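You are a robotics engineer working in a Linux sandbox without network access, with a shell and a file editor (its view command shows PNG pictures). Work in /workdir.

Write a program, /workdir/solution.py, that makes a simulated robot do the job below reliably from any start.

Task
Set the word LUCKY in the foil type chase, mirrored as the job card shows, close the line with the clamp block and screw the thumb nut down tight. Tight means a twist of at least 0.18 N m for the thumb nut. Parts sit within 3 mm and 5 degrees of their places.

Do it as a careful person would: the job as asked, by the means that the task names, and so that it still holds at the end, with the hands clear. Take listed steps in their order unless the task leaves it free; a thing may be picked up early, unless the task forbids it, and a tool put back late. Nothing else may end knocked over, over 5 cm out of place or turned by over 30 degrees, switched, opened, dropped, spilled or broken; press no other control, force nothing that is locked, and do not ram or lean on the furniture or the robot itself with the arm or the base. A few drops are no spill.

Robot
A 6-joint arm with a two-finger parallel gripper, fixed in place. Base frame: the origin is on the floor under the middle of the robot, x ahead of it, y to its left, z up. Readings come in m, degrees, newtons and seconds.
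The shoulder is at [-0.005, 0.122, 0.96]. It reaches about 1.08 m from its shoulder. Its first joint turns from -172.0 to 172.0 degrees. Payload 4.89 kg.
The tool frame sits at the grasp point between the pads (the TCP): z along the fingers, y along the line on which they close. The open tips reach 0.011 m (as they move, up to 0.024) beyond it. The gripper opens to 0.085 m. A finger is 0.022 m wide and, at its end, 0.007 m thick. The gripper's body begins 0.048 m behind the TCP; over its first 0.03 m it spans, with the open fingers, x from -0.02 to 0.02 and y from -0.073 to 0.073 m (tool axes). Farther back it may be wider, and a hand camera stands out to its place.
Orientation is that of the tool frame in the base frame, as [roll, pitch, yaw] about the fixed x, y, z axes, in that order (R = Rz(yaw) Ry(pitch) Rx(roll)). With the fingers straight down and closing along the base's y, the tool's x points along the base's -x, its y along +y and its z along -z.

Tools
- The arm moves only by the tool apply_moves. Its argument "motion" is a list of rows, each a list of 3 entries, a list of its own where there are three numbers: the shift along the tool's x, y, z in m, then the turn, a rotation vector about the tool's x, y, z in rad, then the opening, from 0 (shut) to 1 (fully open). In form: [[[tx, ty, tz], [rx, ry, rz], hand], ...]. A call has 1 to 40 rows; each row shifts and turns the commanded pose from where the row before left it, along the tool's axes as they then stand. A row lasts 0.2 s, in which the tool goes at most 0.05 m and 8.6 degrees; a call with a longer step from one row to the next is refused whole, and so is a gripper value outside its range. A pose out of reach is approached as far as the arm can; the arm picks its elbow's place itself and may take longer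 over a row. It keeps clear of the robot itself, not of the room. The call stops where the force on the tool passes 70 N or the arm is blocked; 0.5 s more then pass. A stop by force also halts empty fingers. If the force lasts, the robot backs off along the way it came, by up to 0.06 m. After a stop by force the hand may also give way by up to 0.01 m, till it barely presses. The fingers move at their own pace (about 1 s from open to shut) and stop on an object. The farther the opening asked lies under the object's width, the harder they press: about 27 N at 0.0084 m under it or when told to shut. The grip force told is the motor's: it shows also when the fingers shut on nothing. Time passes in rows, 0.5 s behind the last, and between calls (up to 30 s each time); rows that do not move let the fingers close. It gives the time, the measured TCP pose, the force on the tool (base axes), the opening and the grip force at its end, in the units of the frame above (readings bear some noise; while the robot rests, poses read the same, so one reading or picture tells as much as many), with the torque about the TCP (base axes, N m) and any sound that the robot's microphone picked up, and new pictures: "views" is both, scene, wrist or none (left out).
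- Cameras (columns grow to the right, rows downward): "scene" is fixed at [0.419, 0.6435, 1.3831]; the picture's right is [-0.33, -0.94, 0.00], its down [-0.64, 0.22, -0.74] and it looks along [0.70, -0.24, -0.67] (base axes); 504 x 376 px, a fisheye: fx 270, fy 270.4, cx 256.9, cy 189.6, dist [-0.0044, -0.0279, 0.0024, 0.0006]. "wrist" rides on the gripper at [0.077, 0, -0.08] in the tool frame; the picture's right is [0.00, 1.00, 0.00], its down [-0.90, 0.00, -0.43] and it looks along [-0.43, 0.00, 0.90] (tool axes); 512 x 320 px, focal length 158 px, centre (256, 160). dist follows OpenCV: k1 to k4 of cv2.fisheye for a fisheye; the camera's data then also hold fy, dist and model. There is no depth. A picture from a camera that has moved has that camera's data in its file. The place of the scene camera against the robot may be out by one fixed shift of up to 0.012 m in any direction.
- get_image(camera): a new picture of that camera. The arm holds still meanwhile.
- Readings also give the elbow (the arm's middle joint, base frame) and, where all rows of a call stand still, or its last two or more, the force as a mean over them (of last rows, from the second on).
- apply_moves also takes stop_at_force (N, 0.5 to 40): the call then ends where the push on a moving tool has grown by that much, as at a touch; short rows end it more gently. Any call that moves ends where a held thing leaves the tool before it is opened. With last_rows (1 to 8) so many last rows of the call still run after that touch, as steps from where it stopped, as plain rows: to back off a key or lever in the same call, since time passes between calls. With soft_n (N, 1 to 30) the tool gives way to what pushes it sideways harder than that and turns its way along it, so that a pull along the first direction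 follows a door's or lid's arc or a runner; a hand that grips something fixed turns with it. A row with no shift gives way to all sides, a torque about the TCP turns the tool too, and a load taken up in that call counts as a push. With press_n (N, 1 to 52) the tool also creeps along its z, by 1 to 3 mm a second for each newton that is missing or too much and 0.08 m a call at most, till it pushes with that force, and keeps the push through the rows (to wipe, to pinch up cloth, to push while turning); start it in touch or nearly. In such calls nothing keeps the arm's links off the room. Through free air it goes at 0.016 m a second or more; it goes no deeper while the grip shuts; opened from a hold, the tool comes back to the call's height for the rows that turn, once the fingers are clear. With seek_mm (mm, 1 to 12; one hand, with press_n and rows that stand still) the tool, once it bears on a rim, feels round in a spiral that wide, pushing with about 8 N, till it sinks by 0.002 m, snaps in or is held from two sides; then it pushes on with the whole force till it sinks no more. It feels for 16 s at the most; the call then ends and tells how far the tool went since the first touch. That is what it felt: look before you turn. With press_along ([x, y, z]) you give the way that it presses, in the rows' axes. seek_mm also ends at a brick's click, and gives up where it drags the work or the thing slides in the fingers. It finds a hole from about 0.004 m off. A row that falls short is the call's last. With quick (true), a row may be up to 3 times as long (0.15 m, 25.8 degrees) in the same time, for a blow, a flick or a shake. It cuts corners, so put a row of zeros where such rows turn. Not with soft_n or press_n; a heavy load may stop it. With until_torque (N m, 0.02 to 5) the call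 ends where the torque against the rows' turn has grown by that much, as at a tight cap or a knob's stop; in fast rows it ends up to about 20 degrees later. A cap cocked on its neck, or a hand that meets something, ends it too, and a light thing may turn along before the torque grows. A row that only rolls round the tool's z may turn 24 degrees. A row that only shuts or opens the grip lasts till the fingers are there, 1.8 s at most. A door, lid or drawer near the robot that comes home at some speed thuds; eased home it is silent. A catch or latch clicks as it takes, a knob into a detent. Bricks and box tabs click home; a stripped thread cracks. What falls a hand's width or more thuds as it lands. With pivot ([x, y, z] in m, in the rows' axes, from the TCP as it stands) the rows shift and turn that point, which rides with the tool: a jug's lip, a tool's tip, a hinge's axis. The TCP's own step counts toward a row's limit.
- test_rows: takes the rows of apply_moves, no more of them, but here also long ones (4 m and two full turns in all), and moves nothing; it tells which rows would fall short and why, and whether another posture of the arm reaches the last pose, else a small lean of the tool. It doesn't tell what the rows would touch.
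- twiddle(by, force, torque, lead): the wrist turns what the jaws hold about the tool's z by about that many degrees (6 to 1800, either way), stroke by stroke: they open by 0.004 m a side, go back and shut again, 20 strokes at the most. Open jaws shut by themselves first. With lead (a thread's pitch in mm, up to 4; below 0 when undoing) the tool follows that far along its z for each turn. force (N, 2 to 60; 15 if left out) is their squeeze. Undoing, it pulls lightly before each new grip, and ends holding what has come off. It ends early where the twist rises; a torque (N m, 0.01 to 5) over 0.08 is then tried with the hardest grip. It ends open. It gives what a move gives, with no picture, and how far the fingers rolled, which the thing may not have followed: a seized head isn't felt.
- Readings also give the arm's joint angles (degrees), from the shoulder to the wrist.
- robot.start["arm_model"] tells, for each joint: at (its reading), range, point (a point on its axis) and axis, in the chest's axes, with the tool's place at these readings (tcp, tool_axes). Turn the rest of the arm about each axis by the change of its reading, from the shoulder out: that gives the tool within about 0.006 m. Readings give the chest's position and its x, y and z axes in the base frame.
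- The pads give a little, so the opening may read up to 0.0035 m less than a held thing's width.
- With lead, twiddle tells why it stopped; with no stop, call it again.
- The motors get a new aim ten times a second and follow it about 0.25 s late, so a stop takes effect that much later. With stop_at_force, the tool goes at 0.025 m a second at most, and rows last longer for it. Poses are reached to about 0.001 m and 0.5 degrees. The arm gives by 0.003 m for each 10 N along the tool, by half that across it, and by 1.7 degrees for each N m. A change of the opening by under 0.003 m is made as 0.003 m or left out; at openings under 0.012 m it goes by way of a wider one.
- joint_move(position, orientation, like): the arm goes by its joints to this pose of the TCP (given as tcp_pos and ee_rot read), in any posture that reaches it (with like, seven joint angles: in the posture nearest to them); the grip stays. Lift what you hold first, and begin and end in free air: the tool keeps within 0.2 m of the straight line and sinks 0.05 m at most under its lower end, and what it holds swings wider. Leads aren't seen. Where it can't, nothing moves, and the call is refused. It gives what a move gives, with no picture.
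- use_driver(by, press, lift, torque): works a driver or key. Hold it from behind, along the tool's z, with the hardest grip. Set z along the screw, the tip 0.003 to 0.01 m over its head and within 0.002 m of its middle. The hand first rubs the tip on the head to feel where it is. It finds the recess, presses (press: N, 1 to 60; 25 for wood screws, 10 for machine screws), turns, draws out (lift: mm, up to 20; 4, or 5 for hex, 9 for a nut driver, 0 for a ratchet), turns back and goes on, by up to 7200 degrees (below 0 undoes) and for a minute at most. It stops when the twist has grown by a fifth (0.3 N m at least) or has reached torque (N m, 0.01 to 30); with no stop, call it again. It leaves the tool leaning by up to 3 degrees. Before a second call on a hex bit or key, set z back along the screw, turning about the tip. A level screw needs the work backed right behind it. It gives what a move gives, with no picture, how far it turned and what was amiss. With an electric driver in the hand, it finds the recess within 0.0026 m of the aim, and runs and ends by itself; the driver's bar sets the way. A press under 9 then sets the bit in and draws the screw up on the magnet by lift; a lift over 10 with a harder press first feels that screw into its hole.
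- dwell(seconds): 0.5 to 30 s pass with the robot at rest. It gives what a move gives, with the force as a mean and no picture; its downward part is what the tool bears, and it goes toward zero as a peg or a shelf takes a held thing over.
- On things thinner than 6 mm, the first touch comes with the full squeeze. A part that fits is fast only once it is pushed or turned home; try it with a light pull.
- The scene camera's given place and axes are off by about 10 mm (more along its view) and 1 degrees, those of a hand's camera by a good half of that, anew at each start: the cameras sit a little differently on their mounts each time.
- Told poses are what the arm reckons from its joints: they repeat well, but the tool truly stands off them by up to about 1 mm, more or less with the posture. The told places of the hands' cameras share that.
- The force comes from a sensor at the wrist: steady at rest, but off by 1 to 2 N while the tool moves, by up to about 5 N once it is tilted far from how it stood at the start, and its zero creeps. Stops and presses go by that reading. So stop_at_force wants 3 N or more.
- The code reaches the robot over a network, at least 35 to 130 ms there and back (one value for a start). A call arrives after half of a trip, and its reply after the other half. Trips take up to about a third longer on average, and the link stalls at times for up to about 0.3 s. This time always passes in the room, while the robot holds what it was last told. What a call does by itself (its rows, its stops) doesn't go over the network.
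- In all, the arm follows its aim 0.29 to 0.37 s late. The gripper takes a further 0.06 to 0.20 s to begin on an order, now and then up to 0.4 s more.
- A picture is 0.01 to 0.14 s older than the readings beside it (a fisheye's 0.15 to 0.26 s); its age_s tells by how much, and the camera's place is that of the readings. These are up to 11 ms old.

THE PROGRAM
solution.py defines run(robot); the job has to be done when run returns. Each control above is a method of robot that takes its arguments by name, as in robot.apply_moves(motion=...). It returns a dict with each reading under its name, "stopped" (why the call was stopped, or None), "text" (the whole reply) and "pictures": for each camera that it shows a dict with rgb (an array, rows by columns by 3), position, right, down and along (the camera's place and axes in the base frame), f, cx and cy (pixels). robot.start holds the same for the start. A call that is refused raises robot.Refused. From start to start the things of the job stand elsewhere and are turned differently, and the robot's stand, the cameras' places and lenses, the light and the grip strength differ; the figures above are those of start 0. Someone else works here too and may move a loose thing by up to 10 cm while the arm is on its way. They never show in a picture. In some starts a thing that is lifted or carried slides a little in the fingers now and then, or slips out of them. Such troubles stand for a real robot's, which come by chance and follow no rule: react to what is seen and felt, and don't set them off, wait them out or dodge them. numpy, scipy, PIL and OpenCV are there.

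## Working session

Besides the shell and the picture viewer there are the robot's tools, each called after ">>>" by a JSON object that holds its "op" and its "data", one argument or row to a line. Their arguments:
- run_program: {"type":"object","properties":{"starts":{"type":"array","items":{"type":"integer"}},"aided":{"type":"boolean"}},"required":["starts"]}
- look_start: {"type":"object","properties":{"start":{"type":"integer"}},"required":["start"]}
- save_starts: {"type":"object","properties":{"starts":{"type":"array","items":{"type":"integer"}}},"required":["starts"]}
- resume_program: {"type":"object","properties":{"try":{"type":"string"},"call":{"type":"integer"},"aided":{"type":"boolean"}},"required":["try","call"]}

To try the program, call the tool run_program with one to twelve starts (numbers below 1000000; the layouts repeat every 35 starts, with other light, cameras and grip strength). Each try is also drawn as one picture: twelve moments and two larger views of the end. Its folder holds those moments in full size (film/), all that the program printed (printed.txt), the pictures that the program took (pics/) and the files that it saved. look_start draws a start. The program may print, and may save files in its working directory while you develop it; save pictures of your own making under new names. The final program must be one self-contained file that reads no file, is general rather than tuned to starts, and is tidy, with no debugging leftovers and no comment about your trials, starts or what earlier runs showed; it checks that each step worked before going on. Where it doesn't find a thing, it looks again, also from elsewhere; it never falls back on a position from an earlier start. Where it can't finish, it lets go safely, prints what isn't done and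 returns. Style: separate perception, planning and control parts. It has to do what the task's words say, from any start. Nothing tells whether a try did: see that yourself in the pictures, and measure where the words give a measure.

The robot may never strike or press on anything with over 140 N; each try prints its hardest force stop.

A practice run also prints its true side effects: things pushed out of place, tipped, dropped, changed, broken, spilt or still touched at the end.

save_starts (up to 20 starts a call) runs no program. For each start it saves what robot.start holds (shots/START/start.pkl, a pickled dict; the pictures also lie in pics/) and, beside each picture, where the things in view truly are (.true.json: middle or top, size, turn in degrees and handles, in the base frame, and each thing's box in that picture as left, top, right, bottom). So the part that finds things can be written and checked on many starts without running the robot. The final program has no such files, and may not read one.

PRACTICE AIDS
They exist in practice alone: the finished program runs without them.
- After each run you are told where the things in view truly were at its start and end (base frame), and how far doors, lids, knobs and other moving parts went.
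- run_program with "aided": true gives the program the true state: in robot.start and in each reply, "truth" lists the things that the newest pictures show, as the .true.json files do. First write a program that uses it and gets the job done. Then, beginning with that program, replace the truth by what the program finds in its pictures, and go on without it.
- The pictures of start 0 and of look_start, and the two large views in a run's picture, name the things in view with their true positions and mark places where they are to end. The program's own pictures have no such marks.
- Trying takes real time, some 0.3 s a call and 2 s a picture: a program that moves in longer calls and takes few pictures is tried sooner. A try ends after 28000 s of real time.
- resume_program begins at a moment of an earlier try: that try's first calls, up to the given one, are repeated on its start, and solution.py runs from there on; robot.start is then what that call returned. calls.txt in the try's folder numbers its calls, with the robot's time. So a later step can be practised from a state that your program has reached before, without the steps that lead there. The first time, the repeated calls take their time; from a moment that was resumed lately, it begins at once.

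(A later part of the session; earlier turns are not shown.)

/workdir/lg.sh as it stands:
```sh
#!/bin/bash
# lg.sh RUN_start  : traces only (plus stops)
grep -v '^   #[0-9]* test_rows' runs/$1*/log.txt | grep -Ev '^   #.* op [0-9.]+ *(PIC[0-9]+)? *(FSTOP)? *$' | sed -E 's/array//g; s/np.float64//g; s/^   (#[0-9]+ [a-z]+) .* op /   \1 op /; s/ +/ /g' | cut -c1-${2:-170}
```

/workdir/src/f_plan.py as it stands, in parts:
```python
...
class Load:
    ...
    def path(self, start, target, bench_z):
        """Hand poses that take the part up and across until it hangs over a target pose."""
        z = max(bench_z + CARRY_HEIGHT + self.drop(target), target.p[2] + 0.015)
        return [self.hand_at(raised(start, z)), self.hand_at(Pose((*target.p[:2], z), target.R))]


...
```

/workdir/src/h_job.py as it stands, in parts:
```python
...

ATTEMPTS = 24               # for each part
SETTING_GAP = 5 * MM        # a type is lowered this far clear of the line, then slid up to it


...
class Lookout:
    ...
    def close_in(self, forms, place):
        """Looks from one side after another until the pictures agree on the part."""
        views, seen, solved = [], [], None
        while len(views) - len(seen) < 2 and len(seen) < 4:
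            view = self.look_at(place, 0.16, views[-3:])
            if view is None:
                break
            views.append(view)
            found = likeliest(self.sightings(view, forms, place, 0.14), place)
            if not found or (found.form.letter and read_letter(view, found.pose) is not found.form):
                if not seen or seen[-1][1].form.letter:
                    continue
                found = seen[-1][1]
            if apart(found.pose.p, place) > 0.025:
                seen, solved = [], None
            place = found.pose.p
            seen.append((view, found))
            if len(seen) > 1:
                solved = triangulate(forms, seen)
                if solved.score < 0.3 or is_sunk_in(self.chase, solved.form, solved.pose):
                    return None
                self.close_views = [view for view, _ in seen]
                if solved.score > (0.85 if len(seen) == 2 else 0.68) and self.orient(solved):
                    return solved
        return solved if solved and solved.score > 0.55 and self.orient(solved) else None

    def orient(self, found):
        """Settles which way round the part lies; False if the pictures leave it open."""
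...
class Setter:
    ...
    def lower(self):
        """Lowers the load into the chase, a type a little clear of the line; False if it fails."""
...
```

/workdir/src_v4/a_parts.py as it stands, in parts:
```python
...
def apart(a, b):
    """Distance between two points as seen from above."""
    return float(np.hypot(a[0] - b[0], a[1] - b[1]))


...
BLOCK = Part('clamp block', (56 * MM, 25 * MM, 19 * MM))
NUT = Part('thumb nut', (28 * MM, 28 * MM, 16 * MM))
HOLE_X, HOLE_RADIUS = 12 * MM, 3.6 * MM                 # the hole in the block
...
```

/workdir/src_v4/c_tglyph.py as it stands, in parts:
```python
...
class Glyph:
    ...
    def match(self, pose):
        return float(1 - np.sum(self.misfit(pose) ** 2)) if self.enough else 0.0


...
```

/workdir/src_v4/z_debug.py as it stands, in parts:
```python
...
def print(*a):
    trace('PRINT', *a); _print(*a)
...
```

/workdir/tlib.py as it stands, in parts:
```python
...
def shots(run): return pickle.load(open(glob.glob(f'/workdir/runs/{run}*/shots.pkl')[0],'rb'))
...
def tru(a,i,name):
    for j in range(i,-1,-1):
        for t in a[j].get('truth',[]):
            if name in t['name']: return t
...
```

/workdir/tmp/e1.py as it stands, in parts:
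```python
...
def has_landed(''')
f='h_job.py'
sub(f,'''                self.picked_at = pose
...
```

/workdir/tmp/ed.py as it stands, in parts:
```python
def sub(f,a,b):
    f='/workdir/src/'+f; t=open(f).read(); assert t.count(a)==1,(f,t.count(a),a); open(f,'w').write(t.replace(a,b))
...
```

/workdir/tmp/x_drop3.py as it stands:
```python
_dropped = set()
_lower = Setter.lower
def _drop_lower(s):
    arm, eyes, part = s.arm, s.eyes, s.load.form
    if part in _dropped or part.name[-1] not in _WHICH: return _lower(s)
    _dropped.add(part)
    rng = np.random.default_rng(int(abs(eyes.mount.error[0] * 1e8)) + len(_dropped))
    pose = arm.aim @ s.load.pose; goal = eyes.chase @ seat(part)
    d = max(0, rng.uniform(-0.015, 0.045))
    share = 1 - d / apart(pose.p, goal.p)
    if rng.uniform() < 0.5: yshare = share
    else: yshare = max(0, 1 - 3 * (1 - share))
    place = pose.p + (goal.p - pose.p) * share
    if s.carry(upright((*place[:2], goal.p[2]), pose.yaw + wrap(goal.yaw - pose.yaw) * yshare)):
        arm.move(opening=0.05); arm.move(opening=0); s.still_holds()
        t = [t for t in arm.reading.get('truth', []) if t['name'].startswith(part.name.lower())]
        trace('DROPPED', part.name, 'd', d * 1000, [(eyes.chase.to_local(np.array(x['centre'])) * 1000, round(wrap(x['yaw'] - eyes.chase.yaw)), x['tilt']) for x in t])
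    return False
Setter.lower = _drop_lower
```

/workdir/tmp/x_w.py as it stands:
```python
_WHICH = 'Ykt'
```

```bash
cd /workdir && sed -n 179,321p tmp/l.txt | sed -E 's/thumb nut //; s/\(\(\[ ?/[/g; s/\]\), /] /g; s/\.,/,/g' | cut -c1-140 | awk 'NR<42 || NR>122'
```

```text
DROPPED [{'name': 'thumb nut', 'centre': [0.636, -0.044, 0.864], 'size': [0.028, 0.028, 0.016], 'yaw': -155.0, 'tilt': 90, 'foot_top_z': [0.
sightings [[716, -312, 884.] 0, 0.4), [709, -65, 884.] 0, 0.35), [643, -40, 864.] 90, 0.34)]
sightings [[716, -56, 890.] 90, 0.53), [768, -20, 871.] 0, 0.35), [636, -34, 864.] 90, 0.33)]
sightings [[730, -62, 864.] 90, 0.88), [634, -40, 864.] 90, 0.38), [668, 71, 884.] 0, 0.32)]
 solve [28. 28. 16.] 0 [642.48 -42.98 863.84] -34.4 ground 5.83 tilt 0.0 0.181
 solve [16. 28. 28.] 90 [634.08 -39.58 864.01] -72.5 ground -7.485 tilt 0.0 0.149
 solve [28. 28. 16.] 180 [635.31 -41.03 866.56] -125.9 ground 8.553 tilt 0.0 0.088
sightings [[773, -11, 864.] 90, 0.79), [643, -41, 877.] 90, 0.56), [720, -62, 871.] 0, 0.33)]
sightings [[636, -42, 864.] 90, 0.97), [840, 56, 858.] 0, 0.43), [704, -65, 884.] 0, 0.28)]
sightings [[714, -65, 877.] 90, 0.83), [669, 71, 884.] 0, 0.34), [636, -42, 864.] 90, 0.32)]
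 solve [28. 28. 16.] 0 [640.38 -45.81 871.73] 47.7 ground 13.726 tilt 0.0 0.072
 solve [16. 28. 28.] 90 [635.77 -42.02 864.01] 113.1 ground -2.134 tilt 0.0 0.605
 solve [28. 28. 16.] 180 [633.97 -38.75 867.7 ] -56.3 ground 9.684 tilt 14.617 0.167
sightings [[703, -71, 890.] 90, 1.14), [635, -42, 864.] 90, 0.76), [752, -25, 884.] 0, 0.33)]
 solve [28. 28. 16.] 0 [635.7 -41.44 862.53] 0.4 ground 11.778 tilt 30.689 0.165
 solve [16. 28. 28.] 90 [635.55 -41.99 864.01] 113.3 ground -3.0 tilt 0.0 0.618
 solve [28. 28. 16.] 180 [636.79 -42.05 868.59] -80.2 ground 10.517 tilt 21.097 0.189
sightings [[635, -38, 864.] 90, 0.47), [716, -65, 858.] 0, 0.18), [688, 91, 884.] 0, 0.14)]
 solve [28. 28. 16.] 0 [638.71 -44.03 863.08] -4.6 ground 15.413 tilt 32.664 0.17
 solve [16. 28. 28.] 90 [635.54 -42.05 864.01] 113.4 ground -3.17 tilt 0.0 0.497
 solve [28. 28. 16.] 180 [636.42 -40.79 863.66] -72.2 ground 5.657 tilt 0.0 0.111
sightings [[682, -335, 858.] 0, 0.39), [694, -306, 858.] 180, 0.33), [723, -335, 871.] 180, 0.32)]
sightings [[671, -290, 858.] 0, 0.43), [685, -336, 858.] 0, 0.37), [716, -332, 871.] 0, 0.31)]
sightings [[696, -310, 864.] 90, 0.78), [780, -310, 858.] 0, 0.55), [677, -311, 884.] 0, 0.32)]
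 solve [28. 28. 16.] 0 [ 652.31 -284.52 904.66] 32.1 ground 46.657 tilt 0.0 0.159
 solve [16. 28. 28.] 90 [ 665.67 -312.97 909.69] -114.4 ground 45.683 tilt 0.0 -0.043
 solve [28. 28. 16.] 180 [ 654.28 -284.12 905.62] 3.4 ground 47.616 tilt 0.0 0.0
sightings [[637, -42, 858.] 0, 0.57), [710, 112, 871.] 0, 0.34), [748, 24, 871.] 0, 0.28)]
sightings [[767, -25, 858.] 0, 0.41), [719, -55, 884.] 0, 0.34), [696, 83, 890.] 90, 0.31)]
sightings [[870, -29, 871.] 0, 0.44), [867, -27, 890.] 90, 0.43), [819, 42, 871.] 0, 0.38)]
sightings [[914, -17, 858.] 0, 0.32), [774, 5, 858.] 180, 0.21), [756, -13, 858.] 180, 0.21)]
sightings [[633, -39, 864.] 90, 0.63), [806, 8, 858.] 0, 0.49), [718, 118, 871.] 0, 0.21)]
sightings [[715, -57, 890.] 90, 0.55), [636, -41, 864.] 90, 0.46), [695, 90, 884.] 0, 0.28)]
 solve [28. 28. 16.] 0 [641.68 -28.87 870.18] 4.8 ground 10.617 tilt 21.183 0.119
 solve [16. 28. 28.] 90 [636.19 -42.19 864.01] 118.8 ground -1.037 tilt 0.0 0.476
 solve [28. 28. 16.] 180 [635.75 -41.48 867.5 ] -26.2 ground 9.489 tilt 0.0 0.145
sightings [[733, -67, 864.] 90, 1.05), [706, -62, 871.] 0, 0.38), [669, 71, 884.] 0, 0.35)]
sightings [[889, -26, 890.] 90, 0.53), [710, -64, 858.] 0, 0.51), [635, -40, 858.] 0, 0.48)]
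sightings [[795, 22, 858.] 0, 0.41), [916, -20, 858.] 0, 0.39), [957, -97, 858.] 0, 0.39)]
sightings [[905, -24, 884.] 180, 0.32), [1032, -13, 871.] 0, 0.24), [772, -7, 890.] 90, 0.21)]
 solve [28. 28. 16.] 0 [908.94 -19.83 868.02] 3.3 ground 10.01 tilt 0.0 0.33
sightings [[753, 380, 890.] 90, 0.52), [590, 204, 864.] 90, 0.21), [725, 160, 884.] 0, 0.09)]
sightings [[831, 324, 890.] 90, 0.67), [869, 465, 858.] 0, 0.33), [798, 392, 871.] 0, 0.29)]
sightings [[929, 215, 864.] 90, 0.28), [845, 316, 864.] 90, 0.24), [877, 324, 858.] 0, 0.15)]
 solve [28. 28. 16.] 0 [831.32 325.34 895.72] -26.2 ground 37.708 tilt 0.0 0.15
 solve [16. 28. 28.] 90 [842.98 326.36 864.01] 22.5 ground 1.458 tilt 0.0 0.178
 solve [28. 28. 16.] 180 [831.43 325.26 901.06] -10.7 ground 43.055 tilt 0.0 0.002
sightings [[636, -42, 864.] 90, 1.01), [767, -29, 858.] 0, 0.34), [718, -51, 884.] 0, 0.32)]
sightings [[716, -58, 890.] 90, 0.49), [639, -38, 877.] 90, 0.37), [716, -63, 858.] 0, 0.21)]
 solve [28. 28. 16.] 0 [650.38 -27.71 876.78] 68.1 ground 18.773 tilt 0.0 0.131
 solve [16. 28. 28.] 90 [636.46 -41.92 864.01] 116.7 ground -0.245 tilt 0.0 0.67
 solve [28. 28. 16.] 180 [644.91 -33.42 876.05] 73.2 ground 18.045 tilt 0.0 0.091
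sightings [[732, -67, 864.] 90, 0.97), [634, -39, 864.] 90, 0.49), [706, -62, 871.] 0, 0.47)]
 solve [28. 28. 16.] 0 [645.66 -32.57 869.79] 15.4 ground 9.706 tilt 23.997 0.142
 solve [16. 28. 28.] 90 [635.91 -42.19 864.01] 114.5 ground -1.653 tilt 0.0 0.587
 solve [28. 28. 16.] 180 [636.24 -42.42 865.28] -53.9 ground 7.272 tilt 0.0 0.069
sightings [[703, -70, 890.] 90, 1.15), [635, -42, 864.] 90, 0.76), [752, -24, 884.] 0, 0.41)]
 solve [28. 28. 16.] 0 [645.11 -33.7 867.29] 64.0 ground 9.279 tilt 0.0 0.074
 solve [16. 28. 28.] 90 [635.67 -42.2 864.01] 114.1 ground -1.525 tilt 0.0 0.638
 solve [28. 28. 16.] 180 [638.07 -41.84 863.46] -99.9 ground 5.455 tilt 0.0 0.081
plan 90 [635.67 -42.2 864.01] 0 tip [ 9.6 0. 19.03] 0.0 -24.0 0.04
track [-1.26 -0.28 0. ] 0.578 0.304
```

```bash
cd /workdir && cat > tmp/solves.py <<'E'
from tlib import *
import re
out=[]
for f in sorted(glob.glob('runs/02[4-9]*/log.txt')+glob.glob('runs/03[02-9]*/log.txt')):
    try: a=shots(f[5:-8])
    except Exception: continue
    pic=0; part=None; grp=[]; seq=[]
    def flush():
        global grp
        if grp:
            b=max(grp,key=lambda g:g[0]); t=tru(a,b[3],part.lower())
            d=apart(np.array(t['centre']),b[1]/1000) if t else 9
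            out.append((f[5:-8],part,b[0],b[2],d*1000,b[3],b[1],t['tilt'] if t else None)); grp=[]
    for l in open(f):
        m=re.search(r'PIC(\d+)',l)
        if m: flush(); pic=int(m[1])
        m=re.match(r'sightings (\w+ \w+)',l)
        if m: flush(); part=m[1]
        m=re.match(r'\s+solve \[.*?\] (\d+) \[(.*?)\] .* (\S+)$',l.rstrip())
        if m: grp.append((float(m[3]),np.array(m[2].split(),float),int(m[1]),pic))
    flush()
# the index within a chain of looks at one place
rows=[]
for i,o in enumerate(out):
    k=2
    j=i
    while j and out[j-1][0]==o[0] and out[j-1][1]==o[1] and out[j][5]-out[j-1][5]<=2 and apart(out[j-1][6],o[6])<25: k+=1; j-=1
    rows.append((k,)+o)
for k in (2,3,4):
    T=[r[3] for r in rows if r[0]==k and r[5]<10]; F=[r[3] for r in rows if r[0]==k and r[5]>=10]
    bins=[-9,0.3,0.4,0.45,0.5,0.55,0.6,0.68,0.85,9]
    print(k,'true',np.histogram(T,bins)[0],'false',np.histogram(F,bins)[0])
for r in rows:
    if r[0]>=3 and ((r[5]>=10 and r[3]>0.36) or (r[5]<10 and r[3]<0.56)): print(r[0],r[1],r[2],round(r[3],2),r[4],'dist %.0f'%r[5],r[7].round(),r[8])
E
PYTHONPATH=.:$PYTHONPATH python tmp/solves.py
```

```text
2 true [  3   0   0   1   4   5  21  20 118] false [41 25  5  3  1  0  1  3  8]
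3 true [ 0  0  0  1  4  6 15 21  4] false [11 17  3  0  0  0  0  3  0]
4 true [ 0  0  0  1  4  3 12  6  0] false [4 8 0 0 0 0 0 1 0]
3 029_start22 thumb nut 0.56 180 dist 1 [ 577. -156.  857.] 180
3 030_start106 letter Y 0.44 90 dist 177 [786. -65. 865.] 90
3 030_start106 thumb nut 0.39 90 dist 135 [ 712. -142.  886.] 90
4 030_start106 thumb nut 0.36 90 dist 145 [ 729. -126.  873.] 90
4 030_start106 thumb nut 0.37 0 dist 319 [912. -91. 865.] 90
4 030_start106 thumb nut 0.36 90 dist 320 [912. -92. 872.] 90
3 030_start106 thumb nut 0.39 0 dist 338 [ 684. -403.  873.] 90
5 030_start106 thumb nut 0.38 0 dist 339 [ 684. -403.  872.] 90
3 030_start106 thumb nut 0.41 90 dist 140 [ 716. -144.  860.] 90
3 030_start107 thumb nut 0.44 0 dist 1115 [ 974. -223.  856.] 90
3 030_start144 thumb nut 0.51 180 dist 1 [531. -60. 858.] 180
4 030_start144 thumb nut 0.55 180 dist 1 [531. -60. 858.] 180
3 030_start144 thumb nut 0.55 180 dist 1 [531. -60. 858.] 180
3 030_start144 thumb nut 0.55 180 dist 1 [531. -60. 858.] 180
4 030_start144 thumb nut 0.52 180 dist 1 [531. -60. 858.] 180
3 030_start144 thumb nut 0.55 180 dist 1 [532. -60. 858.] 180
3 030_start144 thumb nut 0.51 180 dist 6 [536. -63. 858.] 180
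4 030_start144 thumb nut 0.54 180 dist 6 [536. -64. 858.] 180
3 030_start144 thumb nut 0.49 180 dist 6 [537. -64. 858.] 180
4 030_start144 thumb nut 0.52 180 dist 6 [537. -63. 858.] 180
3 030_start144 thumb nut 0.4 180 dist 319 [848. -93. 869.] 180
3 032_start13 thumb nut 0.83 0 dist 66 [ 584. -123.  859.] 0
3 032_start13 thumb nut 0.68 0 dist 100 [561. -79. 859.] 0
4 032_start13 thumb nut 0.73 0 dist 100 [561. -79. 859.] 0
3 032_start13 thumb nut 0.71 0 dist 100 [561. -79. 859.] 0
4 032_start133 thumb nut 0.5 90 dist 2 [636. -42. 864.] 90
```

```bash
cd /workdir && python - <<'E'
import sys; sys.path.insert(0,'tmp')
from ed import *
sub('h_job.py','if solved.score > (0.85 if len(seen) == 2 else 0.68) and self.orient(solved):','if solved.score > CONVINCING[len(seen)] and self.orient(solved):')
sub('h_job.py','''ATTEMPTS = 24               # for each part
''','''ATTEMPTS = 24               # for each part
CONVINCING = {2: 0.85, 3: 0.68, 4: 0.45}    # the likeness that settles it, by the number of views
''')
E
echo "_WHICH = 't'" > tmp/x_w.py && python build.py dev tmp/x_w.py tmp/x_drop3.py
```

```text
1859 lines
```

>>> {"op": "run_program", "data": {
  "starts": [106,107,144,2,27,9],
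  "aided": true
}}

```text
start 106: the program ran to its end; ended at 861 s after 327 calls; force stops 0; side effects: none; picture: runs/033_start106/film.png
truly, at the start (base frame, m): letter y type middle [0.847, 0.144, 0.872], turned -129.0 degrees; letter k type middle [0.967, 0.192, 0.872], turned -129.0 degrees; letter c type middle [0.917, 0.232, 0.872], turned -129.0 degrees; letter u type middle [0.797, 0.184, 0.872], turned -129.0 degrees; letter l type middle [0.897, 0.104, 0.872], turned -129.0 degrees; clamp block middle [0.552, -0.245, 0.859], turned -152.0 degrees; thumb nut middle [0.585, -0.092, 0.858], turned -138.0 degrees; type chase middle [0.693, 0.021, 0.87], turned -135.0 degrees; job card middle [0.719, -0.13, 0.875], turned -136.0 degrees; type board middle [0.882, 0.188, 0.855], turned -129.0 degrees; letter v type middle [0.867, 0.272, 0.872], turned -129.0 degrees; letter t type middle [0.932, 0.148, 0.872], turned -129.0 degrees
truly, at the end (base frame, m): letter y type middle [0.743, 0.071, 0.878], turned -135.0 degrees; letter k type middle [0.728, 0.056, 0.878], turned -135.0 degrees; letter c type middle [0.714, 0.042, 0.878], turned -135.0 degrees; letter u type middle [0.7, 0.028, 0.878], turned -135.0 degrees; letter l type middle [0.687, 0.015, 0.878], turned -135.0 degrees; clamp block middle [0.661, -0.011, 0.875], turned -135.0 degrees; thumb nut middle [0.652, -0.02, 0.893], turned -118.0 degrees; type chase middle [0.693, 0.021, 0.87], turned -135.0 degrees; letter t type middle [0.932, 0.148, 0.872], turned -129.0 degrees; type board middle [0.882, 0.188, 0.855], turned -129.0 degrees; letter v type middle [0.867, 0.272, 0.872], turned -129.0 degrees; star bow middle [0.912, -0.092, 0.862], turned 45.0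 degrees; job card middle [0.719, -0.13, 0.875], turned -136.0 degrees; jewel case lid middle [1.061, -0.029, 0.889], turned to -0.0 degrees (shut 0.0, open 98.0); jewel case middle [1.061, -0.029, 0.864], turned -135.0 degrees; star bow middle [0.976, -0.156, 0.862], turned 45.0 degrees
truly, parts that move: jewel case lid turns from 0 (shut) to 98 (open) degrees: -0 at the start, -0 to -0 on the way, -0 at the end; ring case lid turns from 0 (shut) to 98 (open) degrees: -0 at the start, -0 to -0 on the way, -0 at the end; ribbon winder reel table turns from 0 (shut) to 360 (open) degrees: 0 at the start, 0 to 0 on the way, 0 at the end
Done: the word is set, the line closed and the nut tight.

start 107: the program ran to its end; ended at 591 s after 211 calls; force stops 0; side effects: none; picture: runs/033_start107/film.png
truly, at the start (base frame, m): letter y type middle [0.738, 0.215, 0.872], turned -136.0 degrees; letter k type middle [0.863, 0.246, 0.872], turned -136.0 degrees; letter c type middle [0.819, 0.292, 0.872], turned -136.0 degrees; letter u type middle [0.694, 0.261, 0.872], turned -136.0 degrees; letter l type middle [0.782, 0.168, 0.872], turned -136.0 degrees; clamp block middle [0.414, -0.15, 0.859], turned -88.0 degrees; thumb nut middle [0.562, 0.144, 0.858], turned 173.0 degrees; type chase middle [0.622, 0.092, 0.87], turned -135.0 degrees; job card middle [0.704, -0.019, 0.875], turned -135.0 degrees; type board middle [0.778, 0.253, 0.855], turned -136.0 degrees; letter t type middle [0.823, 0.207, 0.872], turned -136.0 degrees; letter v type middle [0.775, 0.338, 0.872], turned -136.0 degrees
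truly, at the end (base frame, m): letter y type middle [0.673, 0.142, 0.878], turned -135.0 degrees; letter k type middle [0.657, 0.127, 0.878], turned -135.0 degrees; letter c type middle [0.643, 0.113, 0.878], turned -135.0 degrees; letter u type middle [0.629, 0.099, 0.878], turned -135.0 degrees; letter l type middle [0.616, 0.086, 0.878], turned -135.0 degrees; clamp block middle [0.59, 0.06, 0.875], turned -136.0 degrees; thumb nut middle [0.581, 0.051, 0.893], turned 38.0 degrees; type chase middle [0.622, 0.092, 0.87], turned -135.0 degrees; job card middle [0.704, -0.019, 0.875], turned -135.0 degrees; star bow middle [0.841, -0.021, 0.862], turned 45.0 degrees; letter t type middle [0.823, 0.207, 0.872], turned -136.0 degrees; type board middle [0.778, 0.253, 0.855], turned -136.0 degrees; gift box middle [0.721, -0.226, 0.878], turned -135.0 degrees; letter v type middle [0.775, 0.338, 0.872], turned -136.0 degrees; star bow middle [0.905, -0.085, 0.862], turned 45.0 degrees; gift box lid middle [0.622, -0.325, 0.86], turned -135.0 degrees
truly, parts that move: ribbon winder reel table turns from 0 (shut) to 360 (open) degrees: 0 at the start, 0 to 0 on the way, 0 at the end; jewel case lid turns from 0 (shut) to 98 (open) degrees: -0 at the start, -0 to -0 on the way, -0 at the end
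Done: the word is set, the line closed and the nut tight.

start 144: the program ran to its end; ended at 868 s after 342 calls; force stops 0; side effects: none; picture: runs/033_start144/film.png
truly, at the start (base frame, m): letter y type middle [0.793, 0.116, 0.872], turned -124.0 degrees; letter k type middle [0.909, 0.173, 0.872], turned -124.0 degrees; letter c type middle [0.856, 0.209, 0.872], turned -124.0 degrees; letter u type middle [0.74, 0.151, 0.872], turned -124.0 degrees; letter l type middle [0.846, 0.08, 0.872], turned -124.0 degrees; clamp block middle [0.491, -0.116, 0.859], turned 24.0 degrees; thumb nut middle [0.451, -0.205, 0.858], turned 34.0 degrees; type chase middle [0.622, 0.021, 0.87], turned -135.0 degrees; job card middle [0.697, -0.093, 0.875], turned -133.0 degrees; letter v type middle [0.802, 0.244, 0.872], turned -124.0 degrees
truly, at the end (base frame, m): letter y type middle [0.673, 0.071, 0.878], turned -135.0 degrees; letter k type middle [0.658, 0.056, 0.878], turned -135.0 degrees; letter c type middle [0.643, 0.042, 0.878], turned -135.0 degrees; letter u type middle [0.63, 0.028, 0.878], turned -135.0 degrees; letter l type middle [0.616, 0.015, 0.878], turned -135.0 degrees; clamp block middle [0.589, -0.011, 0.875], turned -135.0 degrees; thumb nut middle [0.548, -0.098, 0.864], turned -31.0 degrees; star bow middle [0.841, -0.092, 0.862], turned 45.0 degrees; star bow middle [0.905, -0.156, 0.862], turned 45.0 degrees; jewel case lid middle [0.99, -0.028, 0.889], turned to -0.0 degrees (shut 0.0, open 98.0); jewel case middle [0.99, -0.028, 0.864], turned -135.0 degrees; job card middle [0.697, -0.093, 0.875], turned -133.0 degrees; foam pad middle [0.99, -0.255, 0.858]; letter t type middle [0.878, 0.126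, 0.872], turned -124.0 degrees; watch cushion middle [1.054, -0.191, 0.863]; foam pad middle [0.933, -0.311, 0.858]
truly, parts that move: jewel case lid turns from 0 (shut) to 98 (open) degrees: -0 at the start, -0 to -0 on the way, -0 at the end; ring case lid turns from 0 (shut) to 98 (open) degrees: -0 at the start, -0 to -0 on the way, -0 at the end; ribbon winder reel table turns from 0 (shut) to 360 (open) degrees: 0 at the start, 0 to 0 on the way, 0 at the end
Not done: thumb nut (the thumb nut was not found).

start 2: the program ran to its end; ended at 736 s after 357 calls; force stops 0; side effects: none; picture: runs/033_start2/film.png
truly, at the start (base frame, m): letter y type middle [0.738, 0.215, 0.872], turned -136.0 degrees; letter k type middle [0.863, 0.246, 0.872], turned -136.0 degrees; letter c type middle [0.819, 0.292, 0.872], turned -136.0 degrees; letter u type middle [0.694, 0.261, 0.872], turned -136.0 degrees; letter l type middle [0.782, 0.168, 0.872], turned -136.0 degrees; clamp block middle [0.414, -0.15, 0.859], turned -88.0 degrees; thumb nut middle [0.562, 0.144, 0.858], turned 173.0 degrees
truly, at the end (base frame, m): letter y type middle [0.672, 0.141, 0.878], turned -135.0 degrees; letter k type middle [0.656, 0.126, 0.878], turned -135.0 degrees; letter c type middle [0.642, 0.112, 0.878], turned -135.0 degrees; letter u type middle [0.629, 0.098, 0.878], turned -135.0 degrees; letter l type middle [0.616, 0.084, 0.878], turned -135.0 degrees; clamp block middle [0.589, 0.058, 0.875], turned -135.0 degrees; thumb nut middle [0.581, 0.049, 0.898], turned 5.0 degrees; type chase middle [0.622, 0.091, 0.87], turned -135.0 degrees; job card middle [0.704, -0.019, 0.875], turned -135.0 degrees; star bow middle [0.841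, -0.021, 0.862], turned 45.0 degrees; letter t type middle [0.823, 0.207, 0.872], turned -136.0 degrees; type board middle [0.778, 0.253, 0.855], turned -136.0 degrees; gift box middle [0.721, -0.226, 0.878], turned -135.0 degrees; letter v type middle [0.775, 0.338, 0.872], turned -136.0 degrees; star bow middle [0.905, -0.085, 0.862], turned 45.0 degrees; gift box lid middle [0.622, -0.325, 0.86], turned -135.0 degrees
truly, parts that move: jewel case lid turns from 0 (shut) to 98 (open) degrees: -0 at the start, -0 to -0 on the way, -0 at the end; ribbon winder reel table turns from 0 (shut) to 360 (open) degrees: 0 at the start, 0 to 0 on the way, 0 at the end
Not done: thumb nut (the thumb nut cannot be reached).

start 27: the program ran to its end; ended at 873 s after 308 calls; force stops 0; side effects: none; picture: runs/033_start27/film.png
truly, at the start (base frame, m): letter y type middle [0.733, 0.205, 0.872], turned -130.0 degrees; letter k type middle [0.854, 0.249, 0.872], turned -130.0 degrees; letter c type middle [0.805, 0.29, 0.872], turned -130.0 degrees; letter u type middle [0.684, 0.246, 0.872], turned -130.0 degrees; letter l type middle [0.782, 0.164, 0.872], turned -130.0 degrees; clamp block middle [0.481, -0.066, 0.859], turned -77.0 degrees; thumb nut middle [0.37, -0.06, 0.858], turned -140.0 degrees; gift box lid middle [0.587, -0.361, 0.86], turned -135.0 degrees; gift box middle [0.686, -0.262, 0.878], turned -135.0 degrees; ribbon winder reel table middle [0.399, -0.548, 0.87], turned to 0.0 degrees (shut 0.0, open 360.0); job card middle [0.656, -0.054, 0.875], turned -134.0 degrees
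truly, at the end (base frame, m): letter y type middle [0.637, 0.107, 0.878], turned -135.0 degrees; letter k type middle [0.622, 0.091, 0.878], turned -135.0 degrees; letter c type middle [0.608, 0.077, 0.878], turned -135.0 degrees; letter u type middle [0.594, 0.064, 0.878], turned -135.0 degrees; letter l type middle [0.58, 0.051, 0.878], turned -135.0 degrees; clamp block middle [0.554, 0.024, 0.875], turned -135.0 degrees; thumb nut middle [0.545, 0.015, 0.893], turned -15.0 degrees; type chase middle [0.587, 0.057, 0.87], turned -135.0 degrees; letter t type middle [0.818, 0.206, 0.872], turned -130.0 degrees; type board middle [0.769, 0.248, 0.855], turned -130.0 degrees; job card middle [0.656, -0.054, 0.875], turned -134.0 degrees; star bow middle [0.806, -0.057, 0.862], turned 45.0 degrees; letter v type middle [0.757, 0.332, 0.872], turned -130.0 degrees; jewel case lid middle [0.955, 0.007, 0.889], turned to -0.0 degrees (shut 0.0, open 98.0); jewel case middle [0.955, 0.007, 0.864], turned -135.0 degrees; star bow middle [0.87, -0.12, 0.862], turned 45.0 degrees
truly, parts that move: ribbon winder reel table turns from 0 (shut) to 360 (open) degrees: 0 at the start, 0 to 0 on the way, 0 at the end; jewel case lid turns from 0 (shut) to 98 (open) degrees: -0 at the start, -0 to -0 on the way, -0 at the end; ring case lid turns from 0 (shut) to 98 (open) degrees: -0 at the start, -0 to -0 on the way, -0 at the end
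Done: the word is set, the line closed and the nut tight.

start 9: the program ran to its end; ended at 882 s after 323 calls; force stops 0; side effects: chase nut on the floor; picture: runs/033_start9/film.png
truly, at the start (base frame, m): letter y type middle [0.873, 0.111, 0.872], turned -128.0 degrees; letter k type middle [0.993, 0.159, 0.872], turned -128.0 degrees; letter c type middle [0.942, 0.199, 0.872], turned -128.0 degrees; letter u type middle [0.823, 0.151, 0.872], turned -128.0 degrees; letter l type middle [0.923, 0.072, 0.872], turned -128.0 degrees; clamp block middle [0.595, -0.109, 0.859], turned -147.0 degrees; thumb nut middle [0.67, 0.032, 0.858], turned -40.0 degrees; type chase middle [0.728, -0.014, 0.87], turned -135.0 degrees; letter v type middle [0.892, 0.239, 0.872], turned -128.0 degrees; type board middle [0.908, 0.155, 0.855], turned -128.0 degrees; job card middle [0.811, -0.092, 0.875], turned -135.0 degrees
truly, at the end (base frame, m): letter y type middle [0.779, 0.036, 0.878], turned -135.0 degrees; letter k type middle [0.764, 0.021, 0.878], turned -135.0 degrees; letter c type middle [0.749, 0.006, 0.878], turned -135.0 degrees; letter u type middle [0.735, -0.007, 0.878], turned -135.0 degrees; letter l type middle [0.722, -0.02, 0.878], turned -135.0 degrees; clamp block middle [0.696, -0.047, 0.875], turned -135.0 degrees; star bow middle [0.947, -0.127, 0.862], turned 45.0 degrees; star bow middle [1.011, -0.191, 0.862], turned 45.0 degrees; job card middle [0.811, -0.092, 0.875], turned -135.0 degrees; jewel case lid middle [1.096, -0.064, 0.889], turned to -0.0 degrees (shut 0.0, open 98.0); jewel case middle [1.096, -0.064, 0.864], turned -135.0 degrees; foam pad middle [1.096, -0.29, 0.858]; gift box middle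 [0.827, -0.333, 0.878], turned -135.0 degrees; foam pad middle [1.039, -0.347, 0.858]; watch cushion middle [1.16, -0.227, 0.863]; letter t type middle [0.958, 0.115, 0.872], turned -128.0 degrees
truly, parts that move: jewel case lid turns from 0 (shut) to 98 (open) degrees: -0 at the start, -0 to -0 on the way, -0 at the end; ribbon winder reel table turns from 0 (shut) to 360 (open) degrees: 0 at the start, 0 to 0 on the way, 0 at the end
Not done: thumb nut (the thumb nut was not found).
```

```bash
cd /workdir && f(){ ./lg.sh $1 160 | sed -n '/^DROPPED/,$p' | sed -E 's/thumb nut //; s/\(\(\[ ?/[/g; s/\]\), /] /g; s/\.,/,/g' | cut -c1-130; }; echo == 2; f 033_start2 | grep -v "^sightings" | grep -v " solve .* \(0\.[0-2]\|-0\)[0-9.]*$" | head -70; echo == 144; f 033_start144 | head -60
```

```text
== 2
== 144
DROPPED d 28.015 []
sightings [[466, -67, 858.] 0, 0.67), [679, -42, 871.] 0, 0.42), [636, 34, 871.] 0, 0.34)]
sightings [[464, -67, 858.] 0, 0.65), [344, -80, 884.] 0, 0.31), [493, 58, 884.] 180, 0.01)]
sightings [[461, -67, 858.] 0, 0.83), [525, -34, 858.] 0, 0.26), [563, -51, 871.] 0, 0.0)]
 solve [28. 28. 16.] 0 [463.78 -67.16 858.15] -73.0 ground -4.901 tilt 0.0 0.423
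 solve [16. 28. 28.] 90 [462.98 -67.83 864.15] 128.8 ground -15.64 tilt 0.0 0.128
 solve [28. 28. 16.] 180 [463.85 -67.61 858.15] -101.1 ground 0.205 tilt 0.0 0.377
sightings [[464, -67, 858.] 180, 0.62), [526, -36, 858.] 0, 0.21), [565, -58, 871.] 0, 0.02)]
 solve [28. 28. 16.] 0 [462.02 -67.69 858.15] -4.1 ground -4.753 tilt 0.0 0.365
 solve [16. 28. 28.] 90 [460.96 -65.6 864.15] -63.9 ground -10.974 tilt 0.0 0.253
 solve [28. 28. 16.] 180 [463.79 -67.56 858.15] -94.3 ground 0.326 tilt 0.0 0.462
sightings [[463, -68, 858.] 180, 0.62), [537, -12, 871.] 180, 0.09), [333, -72, 884.] 0, 0.05)]
 solve [28. 28. 16.] 0 [462.84 -67.03 858.15] 4.7 ground -4.67 tilt 0.0 0.374
 solve [16. 28. 28.] 90 [462.03 -68.15 864.15] 117.1 ground -11.245 tilt 0.0 0.134
 solve [28. 28. 16.] 180 [463.68 -67.63 858.15] -40.6 ground 0.523 tilt 0.0 0.466
plan 180 [463.68 -67.63 858.15] 0 tip [ 5.03 0. 20.03] 0.0 -24.0 0.04
track [-0.8 0.06 0. ] 0.0 0.519
pick 0.514
 #161 apply op 0.0 stopped in row 5: the held thing left the tool; the commanded pose is now the measured one
lift 0.21 [-1.1, 0.1, -0.7]
SLIPPED [467.3 -70.1 898.4]
sightings [[465, -66, 858.] 180, 0.71), [637, -82, 871.] 0, 0.29), [637, -135, 884.] 180, 0.11)]
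sightings [[465, -66, 858.] 180, 0.64), [345, -80, 884.] 0, 0.25), [391, -21, 858.] 0, 0.0)]
sightings [[463, -66, 858.] 0, 0.83), [524, -30, 871.] 0, 0.11), [447, 44, 858.] 0, 0.08)]
 solve [28. 28. 16.] 0 [465.19 -65.72 858.15] -108.7 ground -5.109 tilt 0.0 0.34
 solve [16. 28. 28.] 90 [463.91 -66.64 864.15] 124.3 ground -15.379 tilt 0.0 0.162
 solve [28. 28. 16.] 180 [465.33 -66.21 857.49] -62.3 ground -0.02 tilt 9.085 0.486
sightings [[465, -66, 858.] 180, 0.68), [528, -38, 858.] 0, 0.2), [565, -58, 871.] 0, 0.02)]
 solve [28. 28. 16.] 0 [463.36 -66.57 858.15] -41.4 ground -5.031 tilt 0.0 0.37
 solve [16. 28. 28.] 90 [463.81 -66.99 864.15] 136.9 ground -14.386 tilt 0.0 0.152
 solve [28. 28. 16.] 180 [465.08 -66.23 858.15] -85.4 ground 0.012 tilt 0.0 0.464
sightings [[464, -65, 858.] 0, 0.66), [333, -71, 884.] 0, 0.06), [587, -81, 884.] 0, 0.0)]
 solve [28. 28. 16.] 0 [463.29 -65.89 858.15] -40.1 ground -4.141 tilt 0.0 0.38
 solve [16. 28. 28.] 90 [463.81 -66.24 864.15] 130.9 ground -12.055 tilt 0.0 0.193
 solve [28. 28. 16.] 180 [464.87 -66.4 858.15] -130.6 ground 1.304 tilt 0.0 0.457
plan 180 [464.87 -66.4 858.15] 0 tip [ 5.03 0. 20.03] 0.0 -24.0 0.04
track [0.16 0.1 0. ] 0.0 0.462
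pick 0.014
lift 0.051 [-0.7, -1.3, -1.7]
aside tip [551.36 -97.72 865.33] 10.685
sightings [[643, -143, 890.] 90, 0.84), [550, -87, 890.] 90, 0.36), [636, 35, 871.] 0, 0.29)]
sightings [[549, -95, 864.] 90, 0.46), [650, -146, 884.] 0, 0.45), [700, -101, 858.] 0, 0.37)]
sightings [[746, -38, 871.] 0, 0.45), [687, -102, 884.] 0, 0.33), [637, -153, 890.] 90, 0.28)]
sightings [[651, -137, 890.] 90, 0.83), [549, -93, 864.] 90, 0.57), [699, -112, 858.] 0, 0.37)]
 solve [28. 28. 16.] 0 [ 691.89 -101.7 877.97] -17.5 ground 19.822 tilt 0.0 0.242
 solve [16. 28. 28.] 90 [ 649.31 -143.19 883.54] -133.3 ground 19.387 tilt 0.0 0.351
 solve [28. 28. 16.] 180 [706.19 -83.25 875.37] 10.1 ground 17.217 tilt 0.0 0.005
sightings [[551, -93, 864.] 90, 0.81), [638, -157, 890.] 90, 0.62), [721, -70, 871.] 0, 0.41)]
sightings [[552, -94, 864.] 90, 0.47), [623, 22, 884.] 0, 0.3), [646, 45, 884.] 0, 0.22)]
sightings [[652, -148, 858.] 0, 0.5), [630, -82, 871.] 0, 0.35), [551, -95, 864.] 90, 0.27)]
sightings [[548, -96, 864.] 90, 0.44), [651, -147, 884.] 0, 0.36), [645, -155, 890.] 90, 0.27)]
 solve [28. 28. 16.] 0 [ 652.6 -146.46 858.15] 56.2 ground 1.426 tilt 0.0 0.318
 solve [16. 28. 28.] 90 [ 606.58 -191.09 864.15] 0.0 ground -10.687 tilt 0.0 -0.7
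 solve [28. 28. 16.] 180 [ 651.71 -145.31 864.39] 21.3 ground 6.243 tilt 0.0 0.016
sightings [[548, -97, 864.] 90, 0.85), [640, -154, 884.] 0, 0.53), [713, -80, 884.] 0, 0.36)]
 solve [28. 28. 16.] 0 [ 646.31 -146.69 862.96] 15.3 ground 4.814 tilt 0.0 0.301
 solve [16. 28. 28.] 90 [ 605.79 -191.28 864.15] 0.0 ground -11.083 tilt 0.0 -0.7
 solve [28. 28. 16.] 180 [ 652.63 -150.4 858.15] 33.8 ground 2.689 tilt 0.0 -0.038
sightings [[761, -30, 858.] 0, 0.35), [639, -147, 890.] 90, 0.32), [711, -102, 858.] 0, 0.31)]
 solve [28. 28. 16.] 0 [ 646.46 -146.73 863.06] 3.4 ground 4.911 tilt 0.0 0.225
```

```bash
cd /workdir && g(){ sed -E 's/thumb nut //; s/\(\(\[ ?/[/g; s/\]\), /] /g; s/\.,/,/g' | cut -c1-130; }; ./lg.sh 033_start2 160 | sed -n '/^plan thumb/,$p' | g | grep -v "^sightings" | grep -v " solve .* \(0\.[0-2]\|-0\)[0-9.]*$" | head -80
```

```text
(no output)
```

```bash
cd /workdir && n=$(grep -n "aside tip \[551.36" runs/033_start144/log.txt | cut -d: -f1); tail -n +$n runs/033_start144/log.txt | sed -E 's/array//g; s/np.float64//g; s/ +/ /g; s/ F \[.* op [0-9.]+//; s/thumb nut //; s/\(\(\[ ?/[/g; s/\]\), /] /g; s/\.,/,/g' | grep -v test_rows | grep -v "solve .28" | cut -c1-120 | head -90
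```

```text
aside tip [551.36 -97.72 865.33] 10.685
 #185 apply 1 t 386.7 [ 541.2 -113.4 872.5] [179.7 -56. 59.1] 
 #186 apply 4 t 388.2 [ 541.1 -113.2 917.9] [179.7 -56. 59.1] PIC60
 #188 apply 21 t 393.2 [ 604.2 -108. 1022.7] [179.8 -15.2 168.6] PIC61
sightings [[643, -143, 890.] 90, 0.84), [550, -87, 890.] 90, 0.36), [636, 35, 871.] 0, 0.29)]
 #190 apply 4 t 397.9 [ 695.8 -155.9 963.7] [-179.7 -14.8 166.4] PIC62
sightings [[549, -95, 864.] 90, 0.46), [650, -146, 884.] 0, 0.45), [700, -101, 858.] 0, 0.37)]
 #192 apply 5 t 402.8 [ 664.6 -149.1 965.2] [179.9 15. 166.1] PIC63
sightings [[746, -38, 871.] 0, 0.45), [687, -102, 884.] 0, 0.33), [637, -153, 890.] 90, 0.28)]
 #194 apply 8 t 407.6 [ 696.9 -122.4 964.3] [-179.8 10.2 115.7] PIC64
sightings [[651, -137, 890.] 90, 0.83), [549, -93, 864.] 90, 0.57), [699, -112, 858.] 0, 0.37)]
 solve [16. 28. 28.] 90 [ 649.31 -143.19 883.54] -133.3 ground 19.387 tilt 0.0 0.351
 #196 apply 16 t 415.5 [ 676.7 -127.8 961.5] [ 180. 30.3 -144.9] PIC65
sightings [[551, -93, 864.] 90, 0.81), [638, -157, 890.] 90, 0.62), [721, -70, 871.] 0, 0.41)]
 #198 apply 13 t 421.4 [602.8 -96.6 963.1] [-179.8 -14.9 169.8] PIC66
sightings [[552, -94, 864.] 90, 0.47), [623, 22, 884.] 0, 0.3), [646, 45, 884.] 0, 0.22)]
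 #200 apply 5 t 424.9 [556.7 -94.3 962.6] [179.9 15.3 169. ] PIC67
sightings [[652, -148, 858.] 0, 0.5), [630, -82, 871.] 0, 0.35), [551, -95, 864.] 90, 0.27)]
 #202 apply 6 t 429.5 [ 704.3 -161.2 959.8] [179.7 -15.3 166.2] PIC68
sightings [[548, -96, 864.] 90, 0.44), [651, -147, 884.] 0, 0.36), [645, -155, 890.] 90, 0.27)]
 solve [16. 28. 28.] 90 [ 606.58 -191.09 864.15] 0.0 ground -10.687 tilt 0.0 -0.7
 #204 apply 12 t 436.7 [ 667.8 -131.8 963.6] [-179.8 10. -139.1] PIC69
sightings [[548, -97, 864.] 90, 0.85), [640, -154, 884.] 0, 0.53), [713, -80, 884.] 0, 0.36)]
 solve [16. 28. 28.] 90 [ 605.79 -191.28 864.15] 0.0 ground -11.083 tilt 0.0 -0.7
 #206 apply 9 t 444.2 [ 654.8 -158.3 965.8] [179.9 14.7 165.4] PIC70
sightings [[761, -30, 858.] 0, 0.35), [639, -147, 890.] 90, 0.32), [711, -102, 858.] 0, 0.31)]
 solve [16. 28. 28.] 90 [ 647.2 -151.34 886.41] 172.8 ground 22.262 tilt 0.0 -0.15
 #208 apply 7 t 452.0 [688.6 38.8 963.4] [-179.9 -14.9 -176.4] PIC71
sightings [[649, -134, 890.] 90, 1.08), [552, -96, 864.] 90, 0.48), [617, 16, 871.] 0, 0.17)]
 #210 apply 6 t 456.7 [ 701. -146. 963.1] [-179.9 -15.1 166.9] PIC72
sightings [[650, -145, 884.] 0, 0.53), [549, -95, 864.] 90, 0.51), [700, -101, 858.] 0, 0.4)]
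 solve [16. 28. 28.] 90 [ 649.43 -143.88 879.84] -105.8 ground 15.686 tilt 0.0 0.408
 #212 apply 5 t 462.8 [ 665.1 -148.4 965.2] [-180. 15.2 166.4] PIC73
sightings [[766, -25, 858.] 0, 0.37), [645, -143, 890.] 90, 0.35), [687, -102, 884.] 0, 0.34)]
 solve [16. 28. 28.] 90 [ 649.4 -142.29 881.47] -111.4 ground 17.315 tilt 0.0 0.324
 #214 apply 9 t 470.1 [ 662.1 -128.9 969.3] [ 179.9 9.9 -139. ] PIC74
sightings [[548, -96, 864.] 90, 0.83), [640, -154, 884.] 0, 0.54), [753, -33, 871.] 0, 0.32)]
 solve [16. 28. 28.] 90 [ 649.72 -143.89 880.16] -107.9 ground 16.013 tilt 0.0 0.206
 #216 apply 13 t 480.0 [ 501.5 -220.8 1023.3] [179.8 -15. 153.5] PIC75
sightings [[639, 38, 884.] 0, 0.52), [550, -94, 858.] 0, 0.49), [648, -325, 871.] 0, 0.35)]
 #218 apply 7 t 484.9 [ 694.2 -351.1 963.7] [-180. -14.9 151.1] PIC76
sightings [[612, -407, 858.] 0, 0.49), [710, -380, 858.] 0, 0.4), [625, -381, 858.] 0, 0.39)]
 #220 apply 4 t 489.6 [ 655.5 -438.8 961.4] [180. -14.8 143.7] PIC77
sightings [[612, -405, 858.] 0, 0.47), [632, -420, 884.] 0, 0.28), [633, -434, 890.] 90, 0.26)]
 solve [16. 28. 28.] 90 [ 640.2 -351.18 979.6 ] -101.6 ground 84.521 tilt 10.748 -0.102
 #222 apply 5 t 495.5 [ 616.4 -408. 957. ] [-179.9 14.8 143.8] PIC78
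sightings [[614, -407, 858.] 0, 0.42), [646, -404, 871.] 0, 0.37), [613, -375, 884.] 0, 0.31)]
 solve [16. 28. 28.] 90 [ 639.84 -351.17 978.62] -99.3 ground 81.554 tilt 13.589 -0.345
 #224 apply 9 t 502.8 [ 628. -402.7 955.7] [ 179.9 10.1 -161.3] PIC79
sightings [[605, -396, 877.] 90, 0.46), [558, -395, 858.] 0, 0.37), [616, -404, 858.] 0, 0.33)]
 solve [16. 28. 28.] 90 [ 609.83 -392.31 864.15] 138.4 ground 2.679 tilt 0.0 -0.309
 #226 apply 9 t 510.6 [ 701.2 -212.9 1022.4] [179.9 -14.8 161.7] PIC80
sightings [[646, -154, 884.] 0, 0.66), [854, 97, 884.] 0, 0.4), [753, -30, 858.] 0, 0.39)]
 #228 apply 6 t 515.9 [806.6 -32.5 960.4] [179.9 -15.1 177.3] PIC81
sightings [[653, -141, 890.] 90, 1.04), [692, -110, 858.] 0, 0.3), [752, -37, 884.] 0, 0.22)]
 #230 apply 5 t 521.2 [ 705.3 -154.9 963. ] [180. -15.1 166.8] PIC82
sightings [[549, -94, 864.] 90, 0.48), [651, -146, 884.] 0, 0.39), [699, -100, 858.] 0, 0.29)]
 solve [16. 28. 28.] 90 [ 649.34 -146.31 883.02] 12.0 ground 18.867 tilt 0.0 0.533
 #232 apply 5 t 527.7 [ 666.5 -149.5 965.4] [179.9 14.9 166.3] PIC83
sightings [[766, -25, 858.] 0, 0.4), [687, -103, 884.] 0, 0.34), [637, -153, 890.] 90, 0.27)]
 #234 apply 9 t 533.0 [869.2 98.7 964.8] [-179.9 14.9 -173. ] PIC84
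sightings [[880, 130, 864.] 90, 0.79), [802, 248, 864.] 90, 0.73), [839, -59, 877.] 90, 0.26)]
 #236 apply 9 t 538.6 [885.9 141.8 962. ] [-179.9 10.1 -116.1] PIC85
sightings [[803, 236, 877.] 90, 0.73), [874, 129, 864.] 90, 0.23), [990, 49, 871.] 0, 0.22)]
 #238 apply 8 t 543.5 [817.4 241.3 957.8] [-179.9 15. -162.4] PIC86
sightings [[793, 241, 877.] 90, 0.65), [881, 125, 864.] 90, 0.28), [876, 136, 858.] 0, 0.27)]
 solve [16. 28. 28.] 90 [801.47 245.82 864.15] -126.5 ground 2.141 tilt 0.0 0.211
 #240 apply 8 t 550.9 [ 703.6 1.6 1023.2] [-179.9 -15.1 -179.9] PIC87
sightings [[647, -139, 890.] 90, 0.73), [800, 244, 858.] 0, 0.66), [547, -97, 858.] 180, 0.66)]
 #242 apply 8 t 556.7 [805.2 246. 957.1] [-179.9 15. -161.7] PIC88
sightings [[791, 243, 877.] 90, 0.65), [876, 135, 858.] 0, 0.31), [919, 132, 858.] 0, 0.24)]
 #244 apply 9 t 562.1 [797.3 264.3 956. ] [-179.9 10.2 -106.5] PIC89
sightings [[798, 241, 858.] 0, 0.42), [864, 138, 890.] 90, 0.26), [809, 257, 858.] 0, 0.18)]
 solve [16. 28. 28.] 90 [797.19 244.67 864.15] 10.9 ground -0.054 tilt 0.0 0.313
 #246 apply 15 t 569.8 [809.2 232.6 956. ] [-179.9 9.9 142.9] PIC90
sightings [[677, 86, 890.] 90, 0.48), [798, 252, 864.] 90, 0.45), [902, 138, 871.] 0, 0.23)]
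 solve [16. 28. 28.] 90 [799.88 250.4 864.15] -93.1 ground -13.816 tilt 0.0 0.011
 #248 apply 10 t 577.6 [ 505.7 0.2 1023.3] [-180. -14.9 -179.9] PIC91
sightings [[552, -93, 858.] 0, 0.71), [672, -38, 871.] 0, 0.42), [683, -17, 884.] 180, 0.01)]
 #250 apply 7 t 582.2 [726.4 -40.7 964.1] [-179.8 -15.2 176.6] PIC92
sightings [[651, -139, 890.] 90, 0.67), [549, -93, 864.] 90, 0.55), [815, -68, 890.] 90, 0.39)]
 #252 apply 4 t 587.2 [ 703.6 -151.7 962.5] [-180. -14.7 166.6] PIC93
sightings [[549, -95, 864.] 90, 0.49), [651, -146, 884.] 0, 0.42), [699, -101, 858.] 0, 0.38)]
 solve [16. 28. 28.] 90 [ 649.37 -143.61 886.41] -69.9 ground 23.625 tilt 46.184 0.632
 #254 apply 5 t 594.4 [ 665.7 -149.4 965.6] [180. 15.2 166.3] PIC94
sightings [[751, -33, 871.] 0, 0.39), [687, -102, 884.] 0, 0.33), [638, -152, 890.] 90, 0.27)]
 #256 apply 7 t 599.2 [ 674.8 25.4 1023.3] [-179.9 -14.9 -177.9] PIC95
sightings [[647, -156, 864.] 90, 0.9), [548, -97, 858.] 180, 0.65), [686, -41, 858.] 0, 0.4)]
 #258 apply 6 t 604.3 [ 532.6 -134.1 1023.2] [179.9 -15. 164.5] PIC96
sightings [[551, -93, 858.] 0, 0.46), [656, 58, 884.] 0, 0.35), [637, 34, 871.] 0, 0.3)]
```

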